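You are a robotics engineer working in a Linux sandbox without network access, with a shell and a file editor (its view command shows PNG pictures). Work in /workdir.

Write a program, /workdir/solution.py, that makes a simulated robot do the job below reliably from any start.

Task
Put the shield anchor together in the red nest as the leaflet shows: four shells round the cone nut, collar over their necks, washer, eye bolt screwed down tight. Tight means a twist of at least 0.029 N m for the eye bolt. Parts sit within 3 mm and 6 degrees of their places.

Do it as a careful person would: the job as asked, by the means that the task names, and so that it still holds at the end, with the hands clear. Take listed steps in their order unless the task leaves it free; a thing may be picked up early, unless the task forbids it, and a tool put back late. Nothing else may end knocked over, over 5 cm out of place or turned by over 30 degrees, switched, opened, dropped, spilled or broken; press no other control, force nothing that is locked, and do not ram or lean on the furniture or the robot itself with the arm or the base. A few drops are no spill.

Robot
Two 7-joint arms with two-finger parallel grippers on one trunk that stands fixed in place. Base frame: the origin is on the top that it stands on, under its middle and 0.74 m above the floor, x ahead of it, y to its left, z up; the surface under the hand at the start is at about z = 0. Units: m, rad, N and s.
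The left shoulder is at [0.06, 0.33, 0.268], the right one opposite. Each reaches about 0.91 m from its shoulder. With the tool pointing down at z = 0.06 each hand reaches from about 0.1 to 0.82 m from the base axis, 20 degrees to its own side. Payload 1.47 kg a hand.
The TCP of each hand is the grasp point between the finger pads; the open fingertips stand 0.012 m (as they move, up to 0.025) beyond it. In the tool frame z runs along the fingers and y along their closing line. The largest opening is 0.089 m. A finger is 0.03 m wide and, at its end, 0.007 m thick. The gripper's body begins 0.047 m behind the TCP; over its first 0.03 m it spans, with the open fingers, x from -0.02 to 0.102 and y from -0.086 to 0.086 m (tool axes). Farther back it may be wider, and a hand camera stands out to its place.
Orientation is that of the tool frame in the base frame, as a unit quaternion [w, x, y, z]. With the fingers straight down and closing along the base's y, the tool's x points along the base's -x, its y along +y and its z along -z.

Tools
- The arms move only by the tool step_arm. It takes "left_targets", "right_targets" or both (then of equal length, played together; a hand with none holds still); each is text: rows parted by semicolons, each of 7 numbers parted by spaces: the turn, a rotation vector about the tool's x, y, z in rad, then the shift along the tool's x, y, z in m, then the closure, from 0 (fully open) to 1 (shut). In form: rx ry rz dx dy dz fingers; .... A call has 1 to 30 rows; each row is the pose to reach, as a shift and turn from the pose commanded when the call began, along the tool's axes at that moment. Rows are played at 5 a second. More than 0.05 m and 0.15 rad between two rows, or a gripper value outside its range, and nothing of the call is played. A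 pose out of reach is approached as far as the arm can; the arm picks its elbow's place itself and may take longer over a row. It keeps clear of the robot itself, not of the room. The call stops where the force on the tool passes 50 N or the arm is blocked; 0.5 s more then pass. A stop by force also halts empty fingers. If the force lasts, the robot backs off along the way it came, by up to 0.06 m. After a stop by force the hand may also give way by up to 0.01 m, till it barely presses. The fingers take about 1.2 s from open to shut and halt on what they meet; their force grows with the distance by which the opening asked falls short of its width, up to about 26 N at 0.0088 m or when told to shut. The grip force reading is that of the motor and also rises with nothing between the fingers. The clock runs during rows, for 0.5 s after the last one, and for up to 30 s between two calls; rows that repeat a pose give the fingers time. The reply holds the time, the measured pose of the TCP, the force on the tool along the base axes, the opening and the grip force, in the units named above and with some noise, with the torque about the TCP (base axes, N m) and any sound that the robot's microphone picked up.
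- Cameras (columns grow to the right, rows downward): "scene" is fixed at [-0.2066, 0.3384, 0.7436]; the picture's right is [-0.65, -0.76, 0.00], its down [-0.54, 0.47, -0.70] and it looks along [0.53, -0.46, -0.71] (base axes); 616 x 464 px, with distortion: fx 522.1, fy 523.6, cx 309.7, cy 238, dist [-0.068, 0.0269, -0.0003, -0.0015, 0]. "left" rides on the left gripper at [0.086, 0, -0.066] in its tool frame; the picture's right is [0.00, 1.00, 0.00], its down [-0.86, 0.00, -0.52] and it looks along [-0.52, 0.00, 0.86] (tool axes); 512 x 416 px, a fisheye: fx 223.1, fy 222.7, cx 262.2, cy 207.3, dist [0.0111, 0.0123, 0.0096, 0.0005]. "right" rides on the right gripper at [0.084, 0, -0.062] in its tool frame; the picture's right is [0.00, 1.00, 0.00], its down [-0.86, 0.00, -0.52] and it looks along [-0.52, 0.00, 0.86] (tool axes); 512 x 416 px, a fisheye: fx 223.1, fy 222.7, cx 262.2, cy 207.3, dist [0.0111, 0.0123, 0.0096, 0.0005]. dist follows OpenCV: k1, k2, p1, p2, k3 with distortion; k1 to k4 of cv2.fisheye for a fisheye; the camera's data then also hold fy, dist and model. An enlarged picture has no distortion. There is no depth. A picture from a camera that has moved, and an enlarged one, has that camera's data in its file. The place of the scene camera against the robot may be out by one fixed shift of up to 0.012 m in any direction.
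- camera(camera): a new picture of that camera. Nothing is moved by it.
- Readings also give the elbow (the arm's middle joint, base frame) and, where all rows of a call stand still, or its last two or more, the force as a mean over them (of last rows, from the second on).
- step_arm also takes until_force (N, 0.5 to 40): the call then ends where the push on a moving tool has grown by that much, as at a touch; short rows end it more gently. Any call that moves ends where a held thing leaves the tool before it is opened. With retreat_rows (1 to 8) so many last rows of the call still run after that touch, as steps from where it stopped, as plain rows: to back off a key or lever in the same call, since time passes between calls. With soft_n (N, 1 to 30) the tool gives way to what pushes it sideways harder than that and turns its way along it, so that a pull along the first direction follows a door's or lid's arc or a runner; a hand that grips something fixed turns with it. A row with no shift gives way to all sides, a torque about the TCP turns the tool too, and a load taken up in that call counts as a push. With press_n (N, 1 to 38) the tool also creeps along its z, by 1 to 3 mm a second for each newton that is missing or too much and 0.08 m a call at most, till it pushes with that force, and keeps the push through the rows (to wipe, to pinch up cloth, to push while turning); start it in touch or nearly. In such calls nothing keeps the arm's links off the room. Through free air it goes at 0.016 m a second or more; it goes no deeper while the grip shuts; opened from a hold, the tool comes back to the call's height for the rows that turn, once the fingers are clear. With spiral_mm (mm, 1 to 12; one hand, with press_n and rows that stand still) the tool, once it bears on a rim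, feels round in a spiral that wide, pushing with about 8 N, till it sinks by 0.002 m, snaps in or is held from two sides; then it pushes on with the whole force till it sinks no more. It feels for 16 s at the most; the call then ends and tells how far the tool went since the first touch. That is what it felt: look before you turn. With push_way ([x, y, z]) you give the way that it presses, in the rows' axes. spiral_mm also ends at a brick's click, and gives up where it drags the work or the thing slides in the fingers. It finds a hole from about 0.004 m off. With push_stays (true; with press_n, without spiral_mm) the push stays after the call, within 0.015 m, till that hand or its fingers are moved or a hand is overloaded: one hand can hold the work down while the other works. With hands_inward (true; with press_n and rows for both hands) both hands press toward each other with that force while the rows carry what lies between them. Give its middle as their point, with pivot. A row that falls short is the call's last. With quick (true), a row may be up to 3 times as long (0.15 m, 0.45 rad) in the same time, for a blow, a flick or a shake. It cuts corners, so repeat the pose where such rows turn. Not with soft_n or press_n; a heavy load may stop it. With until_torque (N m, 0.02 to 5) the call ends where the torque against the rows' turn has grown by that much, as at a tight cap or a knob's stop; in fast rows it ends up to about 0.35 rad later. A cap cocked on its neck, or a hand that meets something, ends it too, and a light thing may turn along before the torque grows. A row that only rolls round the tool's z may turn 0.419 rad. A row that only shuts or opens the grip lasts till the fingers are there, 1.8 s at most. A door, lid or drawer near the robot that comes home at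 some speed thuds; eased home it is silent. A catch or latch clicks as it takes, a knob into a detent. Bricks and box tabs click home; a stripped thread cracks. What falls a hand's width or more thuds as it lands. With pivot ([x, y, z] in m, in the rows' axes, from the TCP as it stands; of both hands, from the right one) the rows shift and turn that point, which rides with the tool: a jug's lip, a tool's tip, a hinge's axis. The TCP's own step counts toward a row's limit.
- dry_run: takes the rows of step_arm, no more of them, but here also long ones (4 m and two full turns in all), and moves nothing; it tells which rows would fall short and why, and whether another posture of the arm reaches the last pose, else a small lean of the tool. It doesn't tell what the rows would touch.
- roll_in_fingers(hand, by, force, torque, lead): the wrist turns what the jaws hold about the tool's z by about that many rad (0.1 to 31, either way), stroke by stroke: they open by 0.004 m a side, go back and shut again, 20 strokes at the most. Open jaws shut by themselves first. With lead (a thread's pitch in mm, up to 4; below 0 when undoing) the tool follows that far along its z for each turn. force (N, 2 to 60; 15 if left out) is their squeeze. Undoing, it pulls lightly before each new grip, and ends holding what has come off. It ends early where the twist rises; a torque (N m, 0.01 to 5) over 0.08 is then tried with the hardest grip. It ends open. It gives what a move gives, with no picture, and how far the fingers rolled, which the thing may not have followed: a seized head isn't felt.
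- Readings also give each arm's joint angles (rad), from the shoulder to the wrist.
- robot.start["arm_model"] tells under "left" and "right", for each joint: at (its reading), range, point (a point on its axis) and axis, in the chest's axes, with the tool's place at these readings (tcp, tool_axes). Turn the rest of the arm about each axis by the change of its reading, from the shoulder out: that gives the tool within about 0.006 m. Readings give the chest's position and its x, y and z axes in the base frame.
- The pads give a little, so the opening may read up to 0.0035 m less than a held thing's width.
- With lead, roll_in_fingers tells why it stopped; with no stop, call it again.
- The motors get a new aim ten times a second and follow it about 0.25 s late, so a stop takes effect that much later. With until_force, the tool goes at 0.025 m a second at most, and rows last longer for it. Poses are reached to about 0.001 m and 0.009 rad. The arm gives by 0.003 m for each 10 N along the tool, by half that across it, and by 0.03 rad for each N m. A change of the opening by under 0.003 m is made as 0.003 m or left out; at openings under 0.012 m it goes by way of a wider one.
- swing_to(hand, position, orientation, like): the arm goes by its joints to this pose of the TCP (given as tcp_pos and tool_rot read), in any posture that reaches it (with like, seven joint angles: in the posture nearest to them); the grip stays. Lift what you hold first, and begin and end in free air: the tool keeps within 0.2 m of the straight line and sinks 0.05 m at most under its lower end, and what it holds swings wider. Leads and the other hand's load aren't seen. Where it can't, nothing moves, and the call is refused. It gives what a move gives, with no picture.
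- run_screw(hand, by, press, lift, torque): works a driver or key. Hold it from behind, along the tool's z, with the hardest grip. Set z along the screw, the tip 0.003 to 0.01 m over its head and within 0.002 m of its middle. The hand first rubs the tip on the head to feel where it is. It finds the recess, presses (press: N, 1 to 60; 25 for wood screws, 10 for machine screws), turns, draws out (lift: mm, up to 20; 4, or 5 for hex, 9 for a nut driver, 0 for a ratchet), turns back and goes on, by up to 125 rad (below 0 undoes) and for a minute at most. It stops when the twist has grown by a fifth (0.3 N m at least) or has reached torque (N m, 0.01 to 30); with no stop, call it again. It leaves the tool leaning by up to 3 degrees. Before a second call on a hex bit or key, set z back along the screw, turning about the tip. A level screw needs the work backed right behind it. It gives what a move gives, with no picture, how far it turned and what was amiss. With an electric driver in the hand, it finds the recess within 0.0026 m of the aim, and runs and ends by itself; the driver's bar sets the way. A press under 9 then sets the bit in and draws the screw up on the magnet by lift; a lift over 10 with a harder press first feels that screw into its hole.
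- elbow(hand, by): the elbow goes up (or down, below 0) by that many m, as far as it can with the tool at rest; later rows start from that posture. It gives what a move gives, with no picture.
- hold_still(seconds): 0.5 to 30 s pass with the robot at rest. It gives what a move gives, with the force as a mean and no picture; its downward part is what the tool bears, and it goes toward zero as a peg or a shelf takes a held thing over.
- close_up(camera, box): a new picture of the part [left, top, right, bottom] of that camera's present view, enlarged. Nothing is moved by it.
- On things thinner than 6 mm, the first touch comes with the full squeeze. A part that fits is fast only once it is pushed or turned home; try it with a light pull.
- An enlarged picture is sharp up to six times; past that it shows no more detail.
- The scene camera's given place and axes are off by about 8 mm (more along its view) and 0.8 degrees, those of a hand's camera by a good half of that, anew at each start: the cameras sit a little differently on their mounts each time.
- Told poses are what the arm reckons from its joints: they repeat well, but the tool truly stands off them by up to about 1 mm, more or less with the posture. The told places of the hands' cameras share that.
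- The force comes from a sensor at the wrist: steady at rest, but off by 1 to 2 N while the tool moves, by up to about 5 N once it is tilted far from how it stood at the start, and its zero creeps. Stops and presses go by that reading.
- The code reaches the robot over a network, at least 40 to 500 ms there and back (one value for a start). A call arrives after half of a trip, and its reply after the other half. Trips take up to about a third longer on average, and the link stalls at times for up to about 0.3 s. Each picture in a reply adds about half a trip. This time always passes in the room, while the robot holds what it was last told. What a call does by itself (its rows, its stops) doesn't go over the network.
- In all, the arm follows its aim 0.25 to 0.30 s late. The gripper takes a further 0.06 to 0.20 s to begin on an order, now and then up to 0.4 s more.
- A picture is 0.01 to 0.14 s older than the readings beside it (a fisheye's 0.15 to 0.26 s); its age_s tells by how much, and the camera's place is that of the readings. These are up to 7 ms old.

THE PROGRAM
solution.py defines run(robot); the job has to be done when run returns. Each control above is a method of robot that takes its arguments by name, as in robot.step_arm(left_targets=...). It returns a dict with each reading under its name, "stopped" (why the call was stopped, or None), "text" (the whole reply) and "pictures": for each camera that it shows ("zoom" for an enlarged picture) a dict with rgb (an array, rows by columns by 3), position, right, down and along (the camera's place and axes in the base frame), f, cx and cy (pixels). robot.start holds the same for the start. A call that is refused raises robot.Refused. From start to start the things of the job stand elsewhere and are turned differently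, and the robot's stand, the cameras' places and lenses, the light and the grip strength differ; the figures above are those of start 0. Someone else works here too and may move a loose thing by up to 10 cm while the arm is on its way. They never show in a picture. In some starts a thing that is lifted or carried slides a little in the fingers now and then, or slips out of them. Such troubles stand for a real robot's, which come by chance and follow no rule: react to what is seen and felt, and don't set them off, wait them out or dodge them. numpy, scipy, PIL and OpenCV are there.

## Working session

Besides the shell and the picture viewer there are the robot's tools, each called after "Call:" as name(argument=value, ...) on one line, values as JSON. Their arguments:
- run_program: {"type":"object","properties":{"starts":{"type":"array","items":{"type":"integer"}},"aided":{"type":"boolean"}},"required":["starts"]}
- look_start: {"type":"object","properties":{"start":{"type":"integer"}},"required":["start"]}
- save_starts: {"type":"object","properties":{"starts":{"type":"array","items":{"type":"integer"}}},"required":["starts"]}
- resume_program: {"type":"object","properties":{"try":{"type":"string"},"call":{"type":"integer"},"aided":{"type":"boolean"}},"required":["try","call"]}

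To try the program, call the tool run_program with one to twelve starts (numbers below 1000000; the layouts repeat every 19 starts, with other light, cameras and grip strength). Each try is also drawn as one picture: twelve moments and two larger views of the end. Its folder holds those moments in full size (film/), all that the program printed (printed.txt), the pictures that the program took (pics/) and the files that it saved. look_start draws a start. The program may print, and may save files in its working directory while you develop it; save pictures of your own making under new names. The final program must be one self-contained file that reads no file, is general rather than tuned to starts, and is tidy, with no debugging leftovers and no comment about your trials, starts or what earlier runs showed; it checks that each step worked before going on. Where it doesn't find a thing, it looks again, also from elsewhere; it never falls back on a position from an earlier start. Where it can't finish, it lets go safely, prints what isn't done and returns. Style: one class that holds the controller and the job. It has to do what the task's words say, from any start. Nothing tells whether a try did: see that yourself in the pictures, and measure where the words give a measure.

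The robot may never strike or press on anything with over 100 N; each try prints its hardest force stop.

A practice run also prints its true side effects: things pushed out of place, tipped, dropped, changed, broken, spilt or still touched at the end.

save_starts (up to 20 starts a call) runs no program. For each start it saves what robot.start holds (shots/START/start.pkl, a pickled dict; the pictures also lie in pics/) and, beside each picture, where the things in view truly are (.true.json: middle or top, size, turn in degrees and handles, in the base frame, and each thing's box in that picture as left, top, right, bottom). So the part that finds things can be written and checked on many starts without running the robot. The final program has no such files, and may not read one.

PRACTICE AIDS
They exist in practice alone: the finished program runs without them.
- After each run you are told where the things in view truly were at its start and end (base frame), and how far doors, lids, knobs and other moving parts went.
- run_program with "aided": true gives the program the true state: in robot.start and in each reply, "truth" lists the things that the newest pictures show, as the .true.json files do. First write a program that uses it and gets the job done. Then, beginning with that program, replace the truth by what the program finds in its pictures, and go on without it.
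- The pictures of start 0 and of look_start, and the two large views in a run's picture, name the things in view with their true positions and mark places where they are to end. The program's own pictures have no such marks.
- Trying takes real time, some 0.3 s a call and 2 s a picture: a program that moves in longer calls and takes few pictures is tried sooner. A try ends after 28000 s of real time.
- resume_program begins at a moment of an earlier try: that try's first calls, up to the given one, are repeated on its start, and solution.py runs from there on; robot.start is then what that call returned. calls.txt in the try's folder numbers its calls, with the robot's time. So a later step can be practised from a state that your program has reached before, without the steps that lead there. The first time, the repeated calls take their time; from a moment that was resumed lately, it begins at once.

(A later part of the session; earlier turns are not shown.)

View /workdir/v/a.png

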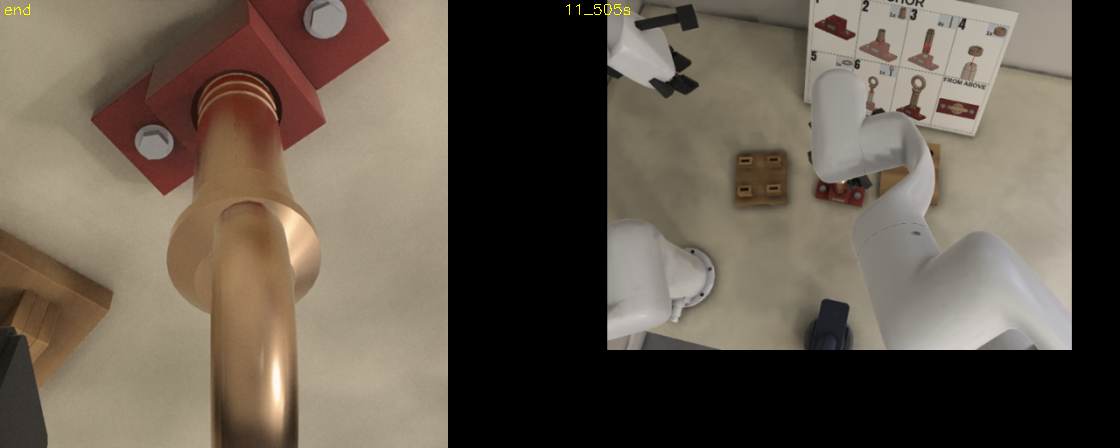

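```bash
cd /workdir; ls; ls dev runs; cat dev/base.py
```

```text
dev
mont.py
pics
runs
shots
solution.py
start0
v
dev:
__pycache__
base.py
fit.py
m_fing.py
m_nest.py
m_nest2.py
m_parts.py
m_shell.py
nest.pkl
nest2.pkl

runs:
002_start7
003_start7
004_start2
005_start2
006_start2
007_start2
008_start2
009_start2
010_start2
011_start2
012_start2
013_start2
014_start2
import numpy as np, cv2, os, time, pickle, sys, json
from scipy.spatial.transform import Rotation as Rot
np.set_printoptions(precision=4, suppress=True, linewidth=200)
def Rq(q): return Rot.from_quat([q[1],q[2],q[3],q[0]]).as_matrix()
def qR(R):
    x,y,z,w=Rot.from_matrix(R).as_quat(); return [float(w),float(x),float(y),float(z)]
def rv(w): return Rot.from_rotvec(w).as_matrix()
def rz(a): return rv([0,0,a])
def down(yaw, tilt=0):
    R=np.array([[-1,0,0],[0,1,0],[0,0,-1.]])
    return rz(yaw)@R@rv([0,tilt,0])
def camR(p): 
    M=np.array([p['right'],p['down'],p['along']]).T
    u,_,vt=np.linalg.svd(M); return u@vt
def project(p, X):
    c=(np.atleast_2d(X)-p['position'])@camR(p)
    if p.get('model')=='fisheye':
        r=np.hypot(c[:,0],c[:,1]); th=np.arctan2(r,c[:,2]); k=p['dist']
        td=th*(1+k[0]*th**2+k[1]*th**4+k[2]*th**6+k[3]*th**8)
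        s=td/np.maximum(r,1e-9); x,y=c[:,0]*s,c[:,1]*s
    else:
        x,y=c[:,0]/c[:,2],c[:,1]/c[:,2]
        if 'dist' in p:
            k1,k2,p1,p2,k3=p['dist']; r2=x*x+y*y; g=1+k1*r2+k2*r2**2+k3*r2**3
            x,y=x*g+2*p1*x*y+p2*(r2+2*x*x), y*g+p1*(r2+2*y*y)+2*p2*x*y
    return np.stack([p['f']*x+p['cx'],p.get('fy',p['f'])*y+p['cy']],1)
def rays(p, uv):
    uv=np.atleast_2d(np.array(uv,float))
    x=(uv[:,0]-p['cx'])/p['f']; y=(uv[:,1]-p['cy'])/p.get('fy',p['f'])
    if p.get('model')=='fisheye':
        td=np.hypot(x,y); th=td.copy(); k=p['dist']
        for _ in range(10): th=td/(1+k[0]*th**2+k[1]*th**4+k[2]*th**6+k[3]*th**8)
        s=np.sin(th)/np.maximum(td,1e-9); c=np.stack([x*s,y*s,np.cos(th)],1)
    else:
        if 'dist' in p:
            xy=cv2.undistortPoints(np.stack([x,y],1)[:,None],np.eye(3),np.array(p['dist']))[:,0]; x,y=xy[:,0],xy[:,1]
        c=np.stack([x,y,np.ones_like(x)],1)
    return c@camR(p).T
def onplane(p,uv,z):
    d=rays(p,uv); return p['position']+d*((z-p['position'][2])/d[:,2])[:,None]
class Dev:
    def __init__(s, robot):
        s.r=robot; s.st=dict(robot.start); s.g={'left':0,'right':0}; s.n=0; s.cam={}
        for h in ('left','right'):
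            if h in robot.start.get('pictures',{}): s.setcam(h,robot.start['pictures'][h])
    def setcam(s,h,p):
        P,R=s.pose(h); s.cam[h]=dict({k:v for k,v in p.items() if k!='rgb'}, tp=R.T@(p['position']-P), tR=R.T@camR(p))
    def upd(s,r):
        s.st.update(r); return r
    def pose(s,h): return np.array(s.st[h+'_tcp_pos']), Rq(s.st[h+'_tool_rot'])
    def rows(s,h,rows,**k):
        r=s.upd(s.r.step_arm(**{h+'_targets':';'.join(' '.join('%.5f'%v for v in row) for row in rows)},**k))
        if r["stopped"]: print("STOP",r["stopped"][:70])
        return r
    def move(s,h,p,R=None,g=None,step=0.04,**k):
        p0,R0=s.pose(h)
        if R is None: R=R0
        if g is not None: s.g[h]=g
        d=R0.T@(np.array(p)-p0); w=Rot.from_matrix(R0.T@R).as_rotvec()
        n=min(30,int(max(np.linalg.norm(d)/step,np.linalg.norm(w)/0.14))+1)
        rows=[list(w*k_/n)+list(d*k_/n)+[s.g[h]] for k_ in range(1,n+1)]
        if len(rows)<30 and 'until_force' not in k: rows.append(rows[-1])
        return s.rows(h,rows,**k)
    def grip(s,h,g,n=1):
        s.g[h]=g; return s.rows(h,[[0]*6+[g]]*n)
    def swing(s,h,p,R,**k): return s.upd(s.r.swing_to(hand=h,position=[float(v) for v in p],orientation=qR(R),**k))
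    def save(s,name,p,h=None):
        d=dict(p); d['state']={k:v for k,v in s.st.items() if k not in('pictures','text')}; d['hand']=h
        pickle.dump(d,open(name+'.pkl','wb')); cv2.imwrite(name+'.png',p['rgb'][:,:,::-1]); return d
    def pic(s,h,name):
        p=s.r.camera(camera=h)['pictures'][h]
        if h!='scene': s.setcam(h,p)
        else: s.cam[h]=p
        return s.save(name,p,h)
    def zoom(s,h,X,rad,name):
        if h not in s.cam: s.pic(h,'tmp')
        c=dict(s.cam[h])
        if h!='scene':
            P,R=s.pose(h); c['position']=P+R@c['tp']; M=R@c['tR']; c['right'],c['down'],c['along']=M.T
        u=project(c,X)[0]; w=c['f']*rad/np.linalg.norm(np.array(X)-c['position'])
        W,H=(616,464) if h=='scene' else (512,416)
        box=[int(max(0,u[0]-w)),int(max(0,u[1]-w)),int(min(W,u[0]+w)),int(min(H,u[1]+w))]
        return s.save(name,s.r.close_up(camera=h,box=box)['pictures']['zoom'],h)
    def show(s,h,tag=''):
        print(tag,'t',s.st['t'],h,s.st[h+'_tcp_pos'],'F',s.st[h+'_wrist_force'],'T',s.st[h+'_ft_torque'],'w',s.st[h+'_gripper_width'])
def G(w): return 1-w/0.0888
def yaw_of(R): return np.arctan2(-R[1,0],-R[0,0])
def turn(d,h,p,yaw,lo):
    """go to p, yaw; turning within [lo, lo+2pi]"""
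    P,R=d.pose(h); y0=(yaw_of(R)-lo)%(2*np.pi)+lo; y1=(yaw-lo)%(2*np.pi)+lo
    n=int(abs(y1-y0)/3.0)+1
    for k in range(1,n+1): d.move(h,P+(np.array(p)-P)*k/n,down(y0+(y1-y0)*k/n))
def settle(d,h,p,R=None,tol=0.0003):
    for k in range(4):
        P,R0=d.pose(h)
        if R is None: R=R0
        e=np.array(p)-P
        if np.linalg.norm(e[:2])<tol and abs(e[2])<0.0006: break
        d.move(h,P+0.7*e,R0@rv(0.7*Rot.from_matrix(R0.T@R).as_rotvec()))
    print('settle',k,(np.array(p)-d.pose(h)[0])*1000)
```

```bash
cd /workdir; cat dev/fit.py; cat dev/m_nest2.py dev/m_parts.py dev/m_shell.py dev/m_fing.py
```

```text
from base import *
from scipy.optimize import least_squares
MM=1e-3
class Shape:
    """edges in mm"""
    def __init__(s):
        s.P=[]; s.T=[]; s.r=[]; s.solids=[]
    def add(s,P,T,r=0):
        P=np.array(P,float); s.P.append(P); s.T.append(np.broadcast_to(T,P.shape)); s.r.append(np.broadcast_to(r,len(P))*1.0)
    def line(s,a,b,n=8,r=0):
        a,b=np.array(a,float),np.array(b,float); u=(np.arange(n)+.5)/n
        s.add(a+u[:,None]*(b-a),(b-a)/np.linalg.norm(b-a),r)
    def rod(s,z0,r0,z1,r1,n=8):
        u=(np.arange(n)+.5)/n
        for sg in (1,-1): s.line([0,0,z0],[0,0,z1],n,sg*(r0+u*(r1-r0)))
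    def arc(s,r,z,n=32,half=np.pi,c=(0,0)):
        a=((np.arange(n)+.5)/n*2-1)*half
        s.add(np.stack([c[0]+r*np.cos(a),c[1]+r*np.sin(a),z+0*a],1),np.stack([-np.sin(a),np.cos(a),0*a],1))
    def box(s,lo,hi,n=8,skip=()):
        lo,hi=np.array(lo,float),np.array(hi,float)
        for ax in range(3):
            for i in (0,1):
                for j in (0,1):
                    a=lo.copy(); a[(ax+1)%3]=(lo,hi)[i][(ax+1)%3]; a[(ax+2)%3]=(lo,hi)[j][(ax+2)%3]; b=a.copy(); b[ax]=hi[ax]
                    if 'bottom' in skip and ax!=2 and a[2]==lo[2]: continue
                    s.line(a,b,n if ax<2 else max(2,n//2))
        s.solids.append(lambda X:np.all((X>lo+.3)&(X<hi-.3),-1))
    def tube(s,z0,z1,ri,ro0,ro1=None):
        ro1=ro0 if ro1 is None else ro1
        def f(X):
            r=np.hypot(X[...,0],X[...,1]); u=(X[...,2]-z0)/(z1-z0)
            return (X[...,2]>z0+.2)&(X[...,2]<z1-.2)&(r>ri+.2)&(r<ro0+u*(ro1-ro0)-.2)
        s.solids.append(f)
    def done(s):
        s.P,s.T,s.r=np.vstack(s.P),np.vstack(s.T),np.concatenate(s.r); return s
    def outline(s,C):
        V=C-s.P; V=V-s.T*np.sum(V*s.T,1)[:,None]; L=np.linalg.norm(V,axis=1)[:,None]; V=V/L; k=s.r[:,None]/L
        return s.P+s.r[:,None]*(k*V+np.sqrt(np.maximum(1-k*k,0))*np.cross(s.T,V))
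    def visible(s,C):
        P=s.outline(C); V=C-P; V/=np.linalg.norm(V,axis=1)[:,None]
        X=P[:,None]+V[:,None]*(0.6*1.16**np.arange(36))[None,:,None]
        hid=np.zeros(len(P),bool)
        for f in s.solids: hid|=f(X).any(1)
        return ~hid
def feat(rgb):
    L=np.log(cv2.GaussianBlur(rgb.astype(np.float32),(0,0),0.8)+20)
    return np.dstack([L.mean(2),2.0*(L[...,0]-L[...,1]),2.0*(L[...,1]-L[...,2])])
def cam(v,off):
    c=dict(v); R=camR(v); c['position']=v['position']+R@off[:3]*MM; c['right'],c['down'],c['along']=(R@rv(off[3:]*0.01)).T; return c
def edges(F,uv,n,rng):
    s=np.arange(-rng-1,rng+1.01,0.5); t=np.stack([-n[:,1],n[:,0]],1)
    prof=0
    for k in (-2,0,2):
        q=(uv[:,None]+n[:,None]*s[None,:,None]+k*t[:,None]).astype(np.float32)
        prof=prof+cv2.remap(F,q[...,0],q[...,1],cv2.INTER_LINEAR,borderMode=cv2.BORDER_REPLICATE)/3
    g=np.linalg.norm(prof[:,2:]-prof[:,:-2],axis=2); s=s[1:-1]
    pk=(g[:,1:-1]>=g[:,:-2])&(g[:,1:-1]>=g[:,2:])
    sc=pk*np.sqrt(g[:,1:-1])*np.exp(-0.7*(s[1:-1]/rng)**2); i=sc.argmax(1)+1; k=np.arange(len(i))
    a,b,c=g[k,i-1],g[k,i],g[k,i+1]
    return s[i]+0.25*(a-c)/np.minimum(a-2*b+c,-1e-6), b*pk.any(1)
def fit(views,model,x0,ranges=(20,12,8,5,3,3),prior=None,fixed=()):
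    """model(x,view)->(shape,p,R,camoff); x dict"""
    x=dict(x0); keys=[k for k in x if k not in fixed]
    for v in views:
        if 'F' not in v: v['F']=feat(v['rgb'])
    def pts(x,v):
        S,p,R,off=model(x,v); c=cam(v,off); C=R.T@(c['position']-p)/MM
        P=S.outline(C); return S,C,project(c,P@R.T*MM+p),project(c,(P+0.1*S.T)@R.T*MM+p)
    for rng in ranges:
        obs=[]
        for v in views:
            S,C,uv,u2=pts(x,v); t=u2-uv; t/=np.linalg.norm(t,axis=1)[:,None]; n=np.stack([t[:,1],-t[:,0]],1)
            H,W=v['F'].shape[:2]
            ok=S.visible(C)&(uv>3).all(1)&(uv[:,0]<W-4)&(uv[:,1]<H-4)
            if not ok.any(): obs.append((ok,np.zeros((0,2)),np.zeros((0,2)),np.zeros(0))); continue
            d,g=edges(v['F'],uv[ok],n[ok],rng)
            obs.append((ok,uv[ok]+d[:,None]*n[ok],n[ok],np.clip((g-0.015)/0.06,0,1)))
        def res(z):
            xx=dict(x); xx.update(zip(keys,z))
            r=[np.sum((pts(xx,v)[2][ok]-q)*n,1) for v,(ok,q,n,w) in zip(views,obs)]
            return np.concatenate(r)
        z=np.array([x[k] for k in keys],float); w=np.concatenate([o[3] for o in obs])
        r0=res(z); J=np.stack([(res(z+1e-3*e)-r0)/1e-3 for e in np.eye(len(z))],1); dz=np.zeros(len(z))
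        pw=np.array([1/(prior or {}).get(k,1e3)**2 for k in keys]); z0=np.array([x0[k] for k in keys],float)
        for it in range(12):
            r=r0+J@dz; ww=w/(1+(r/max(0.7,rng/5))**2)
            A=J.T@(J*ww[:,None])+np.diag(pw)
            dz=np.linalg.solve(A,-J.T@(ww*r0)-pw*(z-z0))
        x.update(zip(keys,z+dz))
    print('rms',np.sqrt(np.sum(ww*r*r)/ww.sum()),'inl',np.mean((abs(r)<1.5)&(w>0.2)))
    sd=np.sqrt(np.diag(np.linalg.inv(A)))
    print(' '.join('%s=%.2f(%.2f)'%(k,x[k],s) for k,s in zip(keys,sd)))
    ims=[]
    for v in views:
        S,C,uv,_=pts(x,v); im=np.ascontiguousarray(v['rgb'][:,:,::-1])
        for u in uv[S.visible(C)]: cv2.circle(im,(int(u[0]*16),int(u[1]*16)),20,(0,255,0),-1,cv2.LINE_AA,4)
        ims.append(im)
    return x,ims
def load(d,names): return [pickle.load(open(f'/workdir/runs/{d}/{n}.pkl','rb')) for n in names]
OFF=['c0','c1','c2','c3','c4','c5']
def off(x): return np.array([x[k] for k in OFF])
from fit import *
sys.path.insert(0,'/workdir'); from mont import montage
V=load('006_start2',[f'nest{k}' for k in range(8)]+[f'bore{k}' for k in range(8)])
for i,v in enumerate(V): v['i']=i%8
def model(x,v):
    S=Shape(); a,H,L,h=x['a'],x['H'],x['L'],x['h']; b=a
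    S.box([-a,-b,h],[a,b,H],10,skip=['bottom']); S.box([-a,-L,0],[a,L,h],10,skip=['bottom'])
    top=S.solids[0]; S.solids[0]=lambda X:top(X)&(np.hypot(X[...,0],X[...,1])>x['rb']+.2+np.maximum(0,X[...,2]-H+x['cd']))
    S.arc(x['rc'],H); S.arc(x['rb'],H-x['cd']); i=v['i']
    return S.done(),np.array([x['x']+x[f'x{i}'],x['y']+x[f'y{i}'],x['z']+x[f'z{i}']])*MM,rz(np.radians(x['yaw'])),off(x)
x=pickle.load(open('nest.pkl','rb')); del x['b']
pr={}
for i in range(8):
    for c in 'xyz': x[f'{c}{i}']=0; pr[f'{c}{i}']=0.15
x,ims=fit(V,model,x,(5,5,5,4,4,3,3,3,3,3),prior=pr)
pickle.dump(x,open('/workdir/dev/nest2.pkl','wb'))
print(V[0]['f'],V[8]['f'])
from fit import *
sys.path.insert(0,'/workdir'); from mont import montage
O=off(pickle.load(open('nest2.pkl','rb')))
def P(x): return np.array([x['x'],x['y'],x['z']])*MM
def nut(x,v):
    S=Shape(); S.arc(x['rf'],0.3); S.arc(x['rf'],x['hf']); S.arc(x['rt'],x['H']); S.arc(x['ri'],x['H']); S.rod(x['hf'],x['r0'],x['H'],x['rt'],14)
    S.tube(0,x['hf'],0,x['rf']); S.tube(x['hf'],x['H'],0,x['r0'],x['rt'])
    return S.done(),P(x),np.eye(3),O
out=[]
x=dict(x=393,y=89,z=0,rf=12.8,hf=3,rt=9.7,ri=8.6,r0=11,H=35)
x,ims=fit(load('006_start2',['nut0','nut1','nut2']),nut,x,(12,8,8,5,5,3,3),fixed=['z']); out+=ims
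def collar(x,v):
    S=Shape(); S.arc(x['ro'],0); S.arc(x['ro'],x['H']-1); S.arc(x['rt'],x['H']); S.arc(x['ri'],x['H']); S.rod(0,x['ro'],x['H']-1,x['ro'],5)
    S.tube(0,x['H']-1,0,x['ro'])
    return S.done(),P(x),np.eye(3),O
x=dict(x=220,y=-43,z=0,ro=13.4,rt=12.4,ri=8.7,H=12)
x,ims=fit(load('006_start2',['collar0','collar1','collar2']),collar,x,(12,8,8,5,5,3,3),fixed=['z']); out+=ims
def washer(x,v):
    S=Shape(); S.arc(x['ro'],x['H']); S.arc(x['ri'],x['H']); S.arc(x['rp'],x['Hp'],c=(x['px'],x['py']))
    return S.done(),P(x),np.eye(3),O
x=dict(x=358,y=-139,z=0,ro=15,ri=8.5,H=26,rp=5.3,Hp=28,px=0,py=0)
x,ims=fit(load('006_start2',['washer0','washer1','washer2']),washer,x,(12,8,8,5,5,3,3),fixed=['z']); out+=ims
def bolt(x,v):
    # origin: underside of the shoulder; z to the eye
    S=Shape(); S.rod(-x['L']+2,x['rs'],-1,x['rs'],14); S.arc(x['rc'],0); S.arc(x['rc'],x['hc']); S.arc(x['rs']-1,-x['L'],16); S.rod(0,x['rc'],x['hc'],x['rc'],2)
    a=np.linspace(-2.4,2.4,30)
    for sg in (1,-1): S.add(np.stack([x['R']*np.sin(a),0*a,x['ze']+x['R']*np.cos(a)],1),np.stack([np.cos(a),0*a,-np.sin(a)],1),sg*x['rt'])
    S.tube(-x['L'],0,0,x['rs']); S.tube(0,x['hc'],0,x['rc']); S.tube(x['hc'],x['hc']+8,0,x['rc'],10)
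    R=rz(np.radians(x['yaw']))@rv([np.radians(x['tilt']),0,0])@rz(np.radians(x['roll']))
    return S.done(),P(x),R,O
x=dict(x=421,y=-200,z=17.5,yaw=-73,tilt=90,roll=0,L=74,rs=8,rc=17.5,hc=4,R=24,rt=6.5,ze=42)
x,ims=fit(load('006_start2',['bolt0','bolt1','bolt2']),bolt,x,(15,12,8,8,5,5,3,3)); out+=ims
def bh(x,v):
    S=Shape(); a=x['a']; S.box([-a,-a,0],[a,a,x['h']],12); b=x['b']; c=np.array([x['bx'],x['by'],0])
    S.box(c+[-b,-b,x['h']],c+[b,b,x['H']],8); S.arc(x['r'],x['H'],c=c)
    return S.done(),P(x),rz(np.radians(x['yaw'])),O
x=dict(x=390,y=-101,z=0,yaw=-83,a=66,h=14,b=24,bx=40,by=38,H=58,r=9)
x,ims=fit(load('006_start2',['bh0','bh1','bh2']),bh,x,(15,12,8,8,5,5,3,3),fixed=['z']); out+=ims
montage(out,'/workdir/v/a.png',5,(390,390))
from fit import *
sys.path.insert(0,'/workdir'); from mont import montage
def P(x): return np.array([x['x'],x['y'],x['z']])*MM
def sh(x,v):
    S=Shape(); S.box([-x['a'],-x['b'],0],[x['a'],x['b'],x['h']],12)
    for i in (1,-1):
        for j in (1,-1):
            c=np.array([i*x['dx'],j*x['dy'],0]); S.box(c+[-x['bx'],-x['by'],x['h']],c+[x['bx'],x['by'],x['H']],4)
    return S.done(),P(x),rz(np.radians(x['yaw'])),off(x)
x=dict(x=309,y=228,z=0,yaw=-166,a=62,b=58,h=14,dx=34,dy=32,bx=9,by=14,H=38,**{k:0 for k in OFF})
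V=load('006_start2',[f'shh{k}' for k in range(4)]+[f'sh{k}' for k in range(4)])
x,ims=fit(V[:4],sh,x,(20,15,12,12,8,8),fixed=['z','a','b','dx','dy','bx','by','H','h'],prior={**{k:3 for k in OFF[:3]},**{k:0.5 for k in OFF[3:]}})
x,ims=fit(V,sh,x,(12,8,8,5,5,3,3),fixed=['z','a','b'],prior={**{k:3 for k in OFF[:3]},**{k:0.5 for k in OFF[3:]}})
O=off(x); out=ims[:4]
def shell(x,v):
    # origin on the axis of curvature at the top; convex side +x
    S=Shape(); g=x['g']
    def ha(r): return np.pi/4-np.arcsin(g/r)
    def pt(r,z,sg): return [r*np.cos(ha(r)),sg*r*np.sin(ha(r)),z]
    prof=[(x['ri'],-60),(x['ri'],0),(x['rt'],0),(x['rn'],-x['c']),(x['rn'],-x['n']),(x['ro'],-x['n']),(x['ro'],-62)]
    for r,z in prof[1:-1]: S.arc(r,z,12,ha(r))
    for (r0,z0),(r1,z1) in zip(prof,prof[1:]):
        for sg in (1,-1): S.line(pt(r0,z0,sg),pt(r1,z1,sg),int(max(2,min(20,abs(z1-z0)))))
    def f(X):
        r=np.hypot(X[...,0],X[...,1]); z=X[...,2]
        return (abs(np.arctan2(X[...,1],X[...,0]))<ha(10)-.02)&(r>x['ri']+.1)&(z<-.1)&(r<np.where(z<-x['n']-.1,x['ro'],np.minimum(x['rn'],x['rt']-z*(x['rn']-x['rt'])/x['c']))-.1)
    S.solids.append(f); i=v['i']
    return S.done(),P(x)+MM*np.array([x[f'{c}{i}'] for c in 'xyz']),rz(np.radians(x['yaw']))@rv(np.radians([x['tx'],x['ty'],0])),O
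V=load('006_start2',[f'shtop{k}' for k in range(4)]+[f'sh{k}' for k in range(4)])
for i,v in enumerate(V): v['i']=i%4
x=dict(x=293,y=191.2,z=106,yaw=-166,tx=0,ty=0,g=0.4,ri=8.7,rt=9.8,rn=11,ro=12.6,c=1.5,n=10); pr={}
geo=['g','ri','rt','rn','ro','c','n']
for i in range(4):
    for c in 'xyz': x[f'{c}{i}']=0; pr[f'{c}{i}']=0.3
x,ims=fit(V,shell,x,(30,20,15,12,8),fixed=geo,prior=pr)
x,ims=fit(V,shell,x,(12,8,8,5,5,4,4),prior=pr); out+=ims
montage(out,'/workdir/v/a.png',4,(490,490))
from fit import *
sys.path.insert(0,'/workdir'); from mont import montage
O=off(pickle.load(open('nest2.pkl','rb')))
V=load('006_start2',[f'fing{k}' for k in range(6)])
out=[]
for v in V:
    st=v['state']; P=np.array(st['right_tcp_pos']); R=Rq(st['right_tool_rot']); w=st['right_gripper_width']*1000
    im=np.clip(255*(v['rgb'][:,:,::-1]/255.)**0.5,0,255).astype(np.uint8); im=cv2.resize(im,None,fx=2,fy=2,interpolation=cv2.INTER_CUBIC)
    c=cam(v,O)
    for z in range(-30,31,5):
        for x,y,col in [(15,0,(0,255,0)),(-15,0,(0,0,255))]:
            for sg in (1,-1):
                u=project(c,P+R@np.array([x,sg*(w/2+y),z])*MM)[0]*2+0.5
                cv2.circle(im,(int(u[0]),int(u[1])),2 if z else 4,col,-1)
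    out.append(im)
montage([out[i] for i in (0,2,4)],'/workdir/v/a.png',3,(660,660))
```

```bash
cd /workdir; cat mont.py; ls shots/0 shots/0/pics; cat shots/0/pics/*scene.true.json; python3 mont.py v/a.png 3 640 shots/0/pics/000_scene.png shots/0/pics/000_left.png shots/0/pics/000_right.png shots/5/pics/000_scene.png shots/5/pics/000_left.png shots/5/pics/000_right.png; ls runs/006_start2
```

```text
import sys, cv2, numpy as np
def montage(files, out, cols=3, size=(616,462), label=True):
    g=[]
    for f in files:
        im=cv2.imread(f) if isinstance(f,str) else f
        s=min(size[0]/im.shape[1], size[1]/im.shape[0])
        im=cv2.resize(im,(int(im.shape[1]*s),int(im.shape[0]*s)),interpolation=cv2.INTER_AREA if s<1 else cv2.INTER_CUBIC)
        c=np.zeros((size[1],size[0],3),np.uint8); c[:im.shape[0],:im.shape[1]]=im
        if label and isinstance(f,str): cv2.putText(c,f.split('/')[-1][:-4],(3,14),0,0.5,(0,255,255),1)
        g.append(c)
    while len(g)%cols: g.append(np.zeros_like(g[0]))
    cv2.imwrite(out,np.vstack([np.hstack(g[i:i+cols]) for i in range(0,len(g),cols)]))
if __name__=='__main__':
    out=sys.argv[1]; cols=int(sys.argv[2]); w=int(sys.argv[3])
    montage(sys.argv[4:],out,cols,(w,int(w*0.8)))
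shots/0:
pics
start.pkl

shots/0/pics:
000_left.json
000_left.png
000_left.true.json
000_right.json
000_right.png
000_right.true.json
000_scene.json
000_scene.png
000_scene.true.json
{"time_s": 0.0, "things": [{"name": "cone nut", "centre": [0.356, 0.028, 0.018], "size": [0.026, 0.026, 0.035], "yaw": 122.0, "tilt": 0, "foot_top_z": [0.0, 0.035], "box": [229, 263, 243, 284]}, {"name": "shield shell", "centre": [0.215, 0.192, 0.06], "size": [0.007, 0.017, 0.092], "yaw": 153.0, "tilt": 0, "foot_top_z": [0.014, 0.106], "box": [188, 344, 206, 374]}, {"name": "shield shell", "centre": [0.186, 0.135, 0.06], "size": [0.007, 0.017, 0.092], "yaw": 153.0, "tilt": 0, "foot_top_z": [0.014, 0.106], "box": [233, 335, 249, 367]}, {"name": "shield shell", "centre": [0.275, 0.161, 0.06], "size": [0.007, 0.017, 0.092], "yaw": 153.0, "tilt": 0, "foot_top_z": [0.014, 0.106], "box": [184, 307, 202, 338]}, {"name": "shield shell", "centre": [0.246, 0.104, 0.06], "size": [0.007, 0.017, 0.092], "yaw": 153.0, "tilt": 0, "foot_top_z": [0.014, 0.106], "box": [226, 299, 242, 330]}, {"name": "shield collar", "centre": [0.273, -0.291, 0.006], "size": [0.027, 0.027, 0.012], "yaw": 164.0, "tilt": 0, "foot_top_z": [0.0, 0.012], "box": [383, 216, 396, 229]}, {"name": "thick washer", "centre": [0.188, -0.175, 0.025], "size": [0.03, 0.03, 0.003], "yaw": -109.0, "tilt": 0, "foot_top_z": [0.023, 0.026], "box": [373, 261, 390, 275]}, {"name": "eye bolt", "centre": [0.338, -0.046, 0.018], "size": [0.061, 0.035, 0.147], "yaw": -61.0, "tilt": 90, "foot_top_z": [0.0, 0.035], "box": [237, 245, 312, 278]}, {"name": "shield anchor leaflet", "centre": [0.542, -0.075, 0.133], "size": [0.42, 0.193, 0.265], "yaw": -88.0, "tilt": 0, "foot_top_z": [0.0, 0.265], "box": [84, 56, 328, 281]}, {"name": "shell holder", "centre":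 [0.23, 0.148, 0.019], "size": [0.116, 0.124, 0.038], "yaw": -117.0, "tilt": 0, "foot_top_z": [0.0, 0.038], "box": [181, 320, 264, 392]}, {"name": "eye bolt holder", "centre": [0.233, -0.154, 0.029], "size": [0.132, 0.132, 0.058], "yaw": -109.0, "tilt": 0, "foot_top_z": [0.0, 0.058], "box": [309, 217, 404, 305]}]}bh0.pkl
bh0.png
bh1.pkl
bh1.png
bh2.pkl
bh2.png
bolt0.pkl
bolt0.png
bolt1.pkl
bolt1.png
bolt2.pkl
bolt2.png
bore0.pkl
bore0.png
bore1.pkl
bore1.png
bore2.pkl
bore2.png
bore3.pkl
bore3.png
bore4.pkl
bore4.png
bore5.pkl
bore5.png
bore6.pkl
bore6.png
bore7.pkl
bore7.png
calls.txt
collar0.pkl
collar0.png
collar1.pkl
collar1.png
collar2.pkl
collar2.png
film
film.png
fing0.pkl
fing0.png
fing1.pkl
fing1.png
fing2.pkl
fing2.png
fing3.pkl
fing3.png
fing4.pkl
fing4.png
fing5.pkl
fing5.png
nest0.pkl
nest0.png
nest1.pkl
nest1.png
nest2.pkl
nest2.png
nest3.pkl
nest3.png
nest4.pkl
nest4.png
nest5.pkl
nest5.png
nest6.pkl
nest6.png
nest7.pkl
nest7.png
nut0.pkl
nut0.png
nut1.pkl
nut1.png
nut2.pkl
nut2.png
pics
printed.txt
sh0.pkl
sh0.png
sh1.pkl
sh1.png
sh2.pkl
sh2.png
sh3.pkl
sh3.png
shh0.pkl
shh0.png
shh1.pkl
shh1.png
shh2.pkl
shh2.png
shh3.pkl
shh3.png
shtop0.pkl
shtop0.png
shtop1.pkl
shtop1.png
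shtop2.pkl
shtop2.png
shtop3.pkl
shtop3.png
solution.py
washer0.pkl
washer0.png
washer1.pkl
washer1.png
washer2.pkl
washer2.png
```

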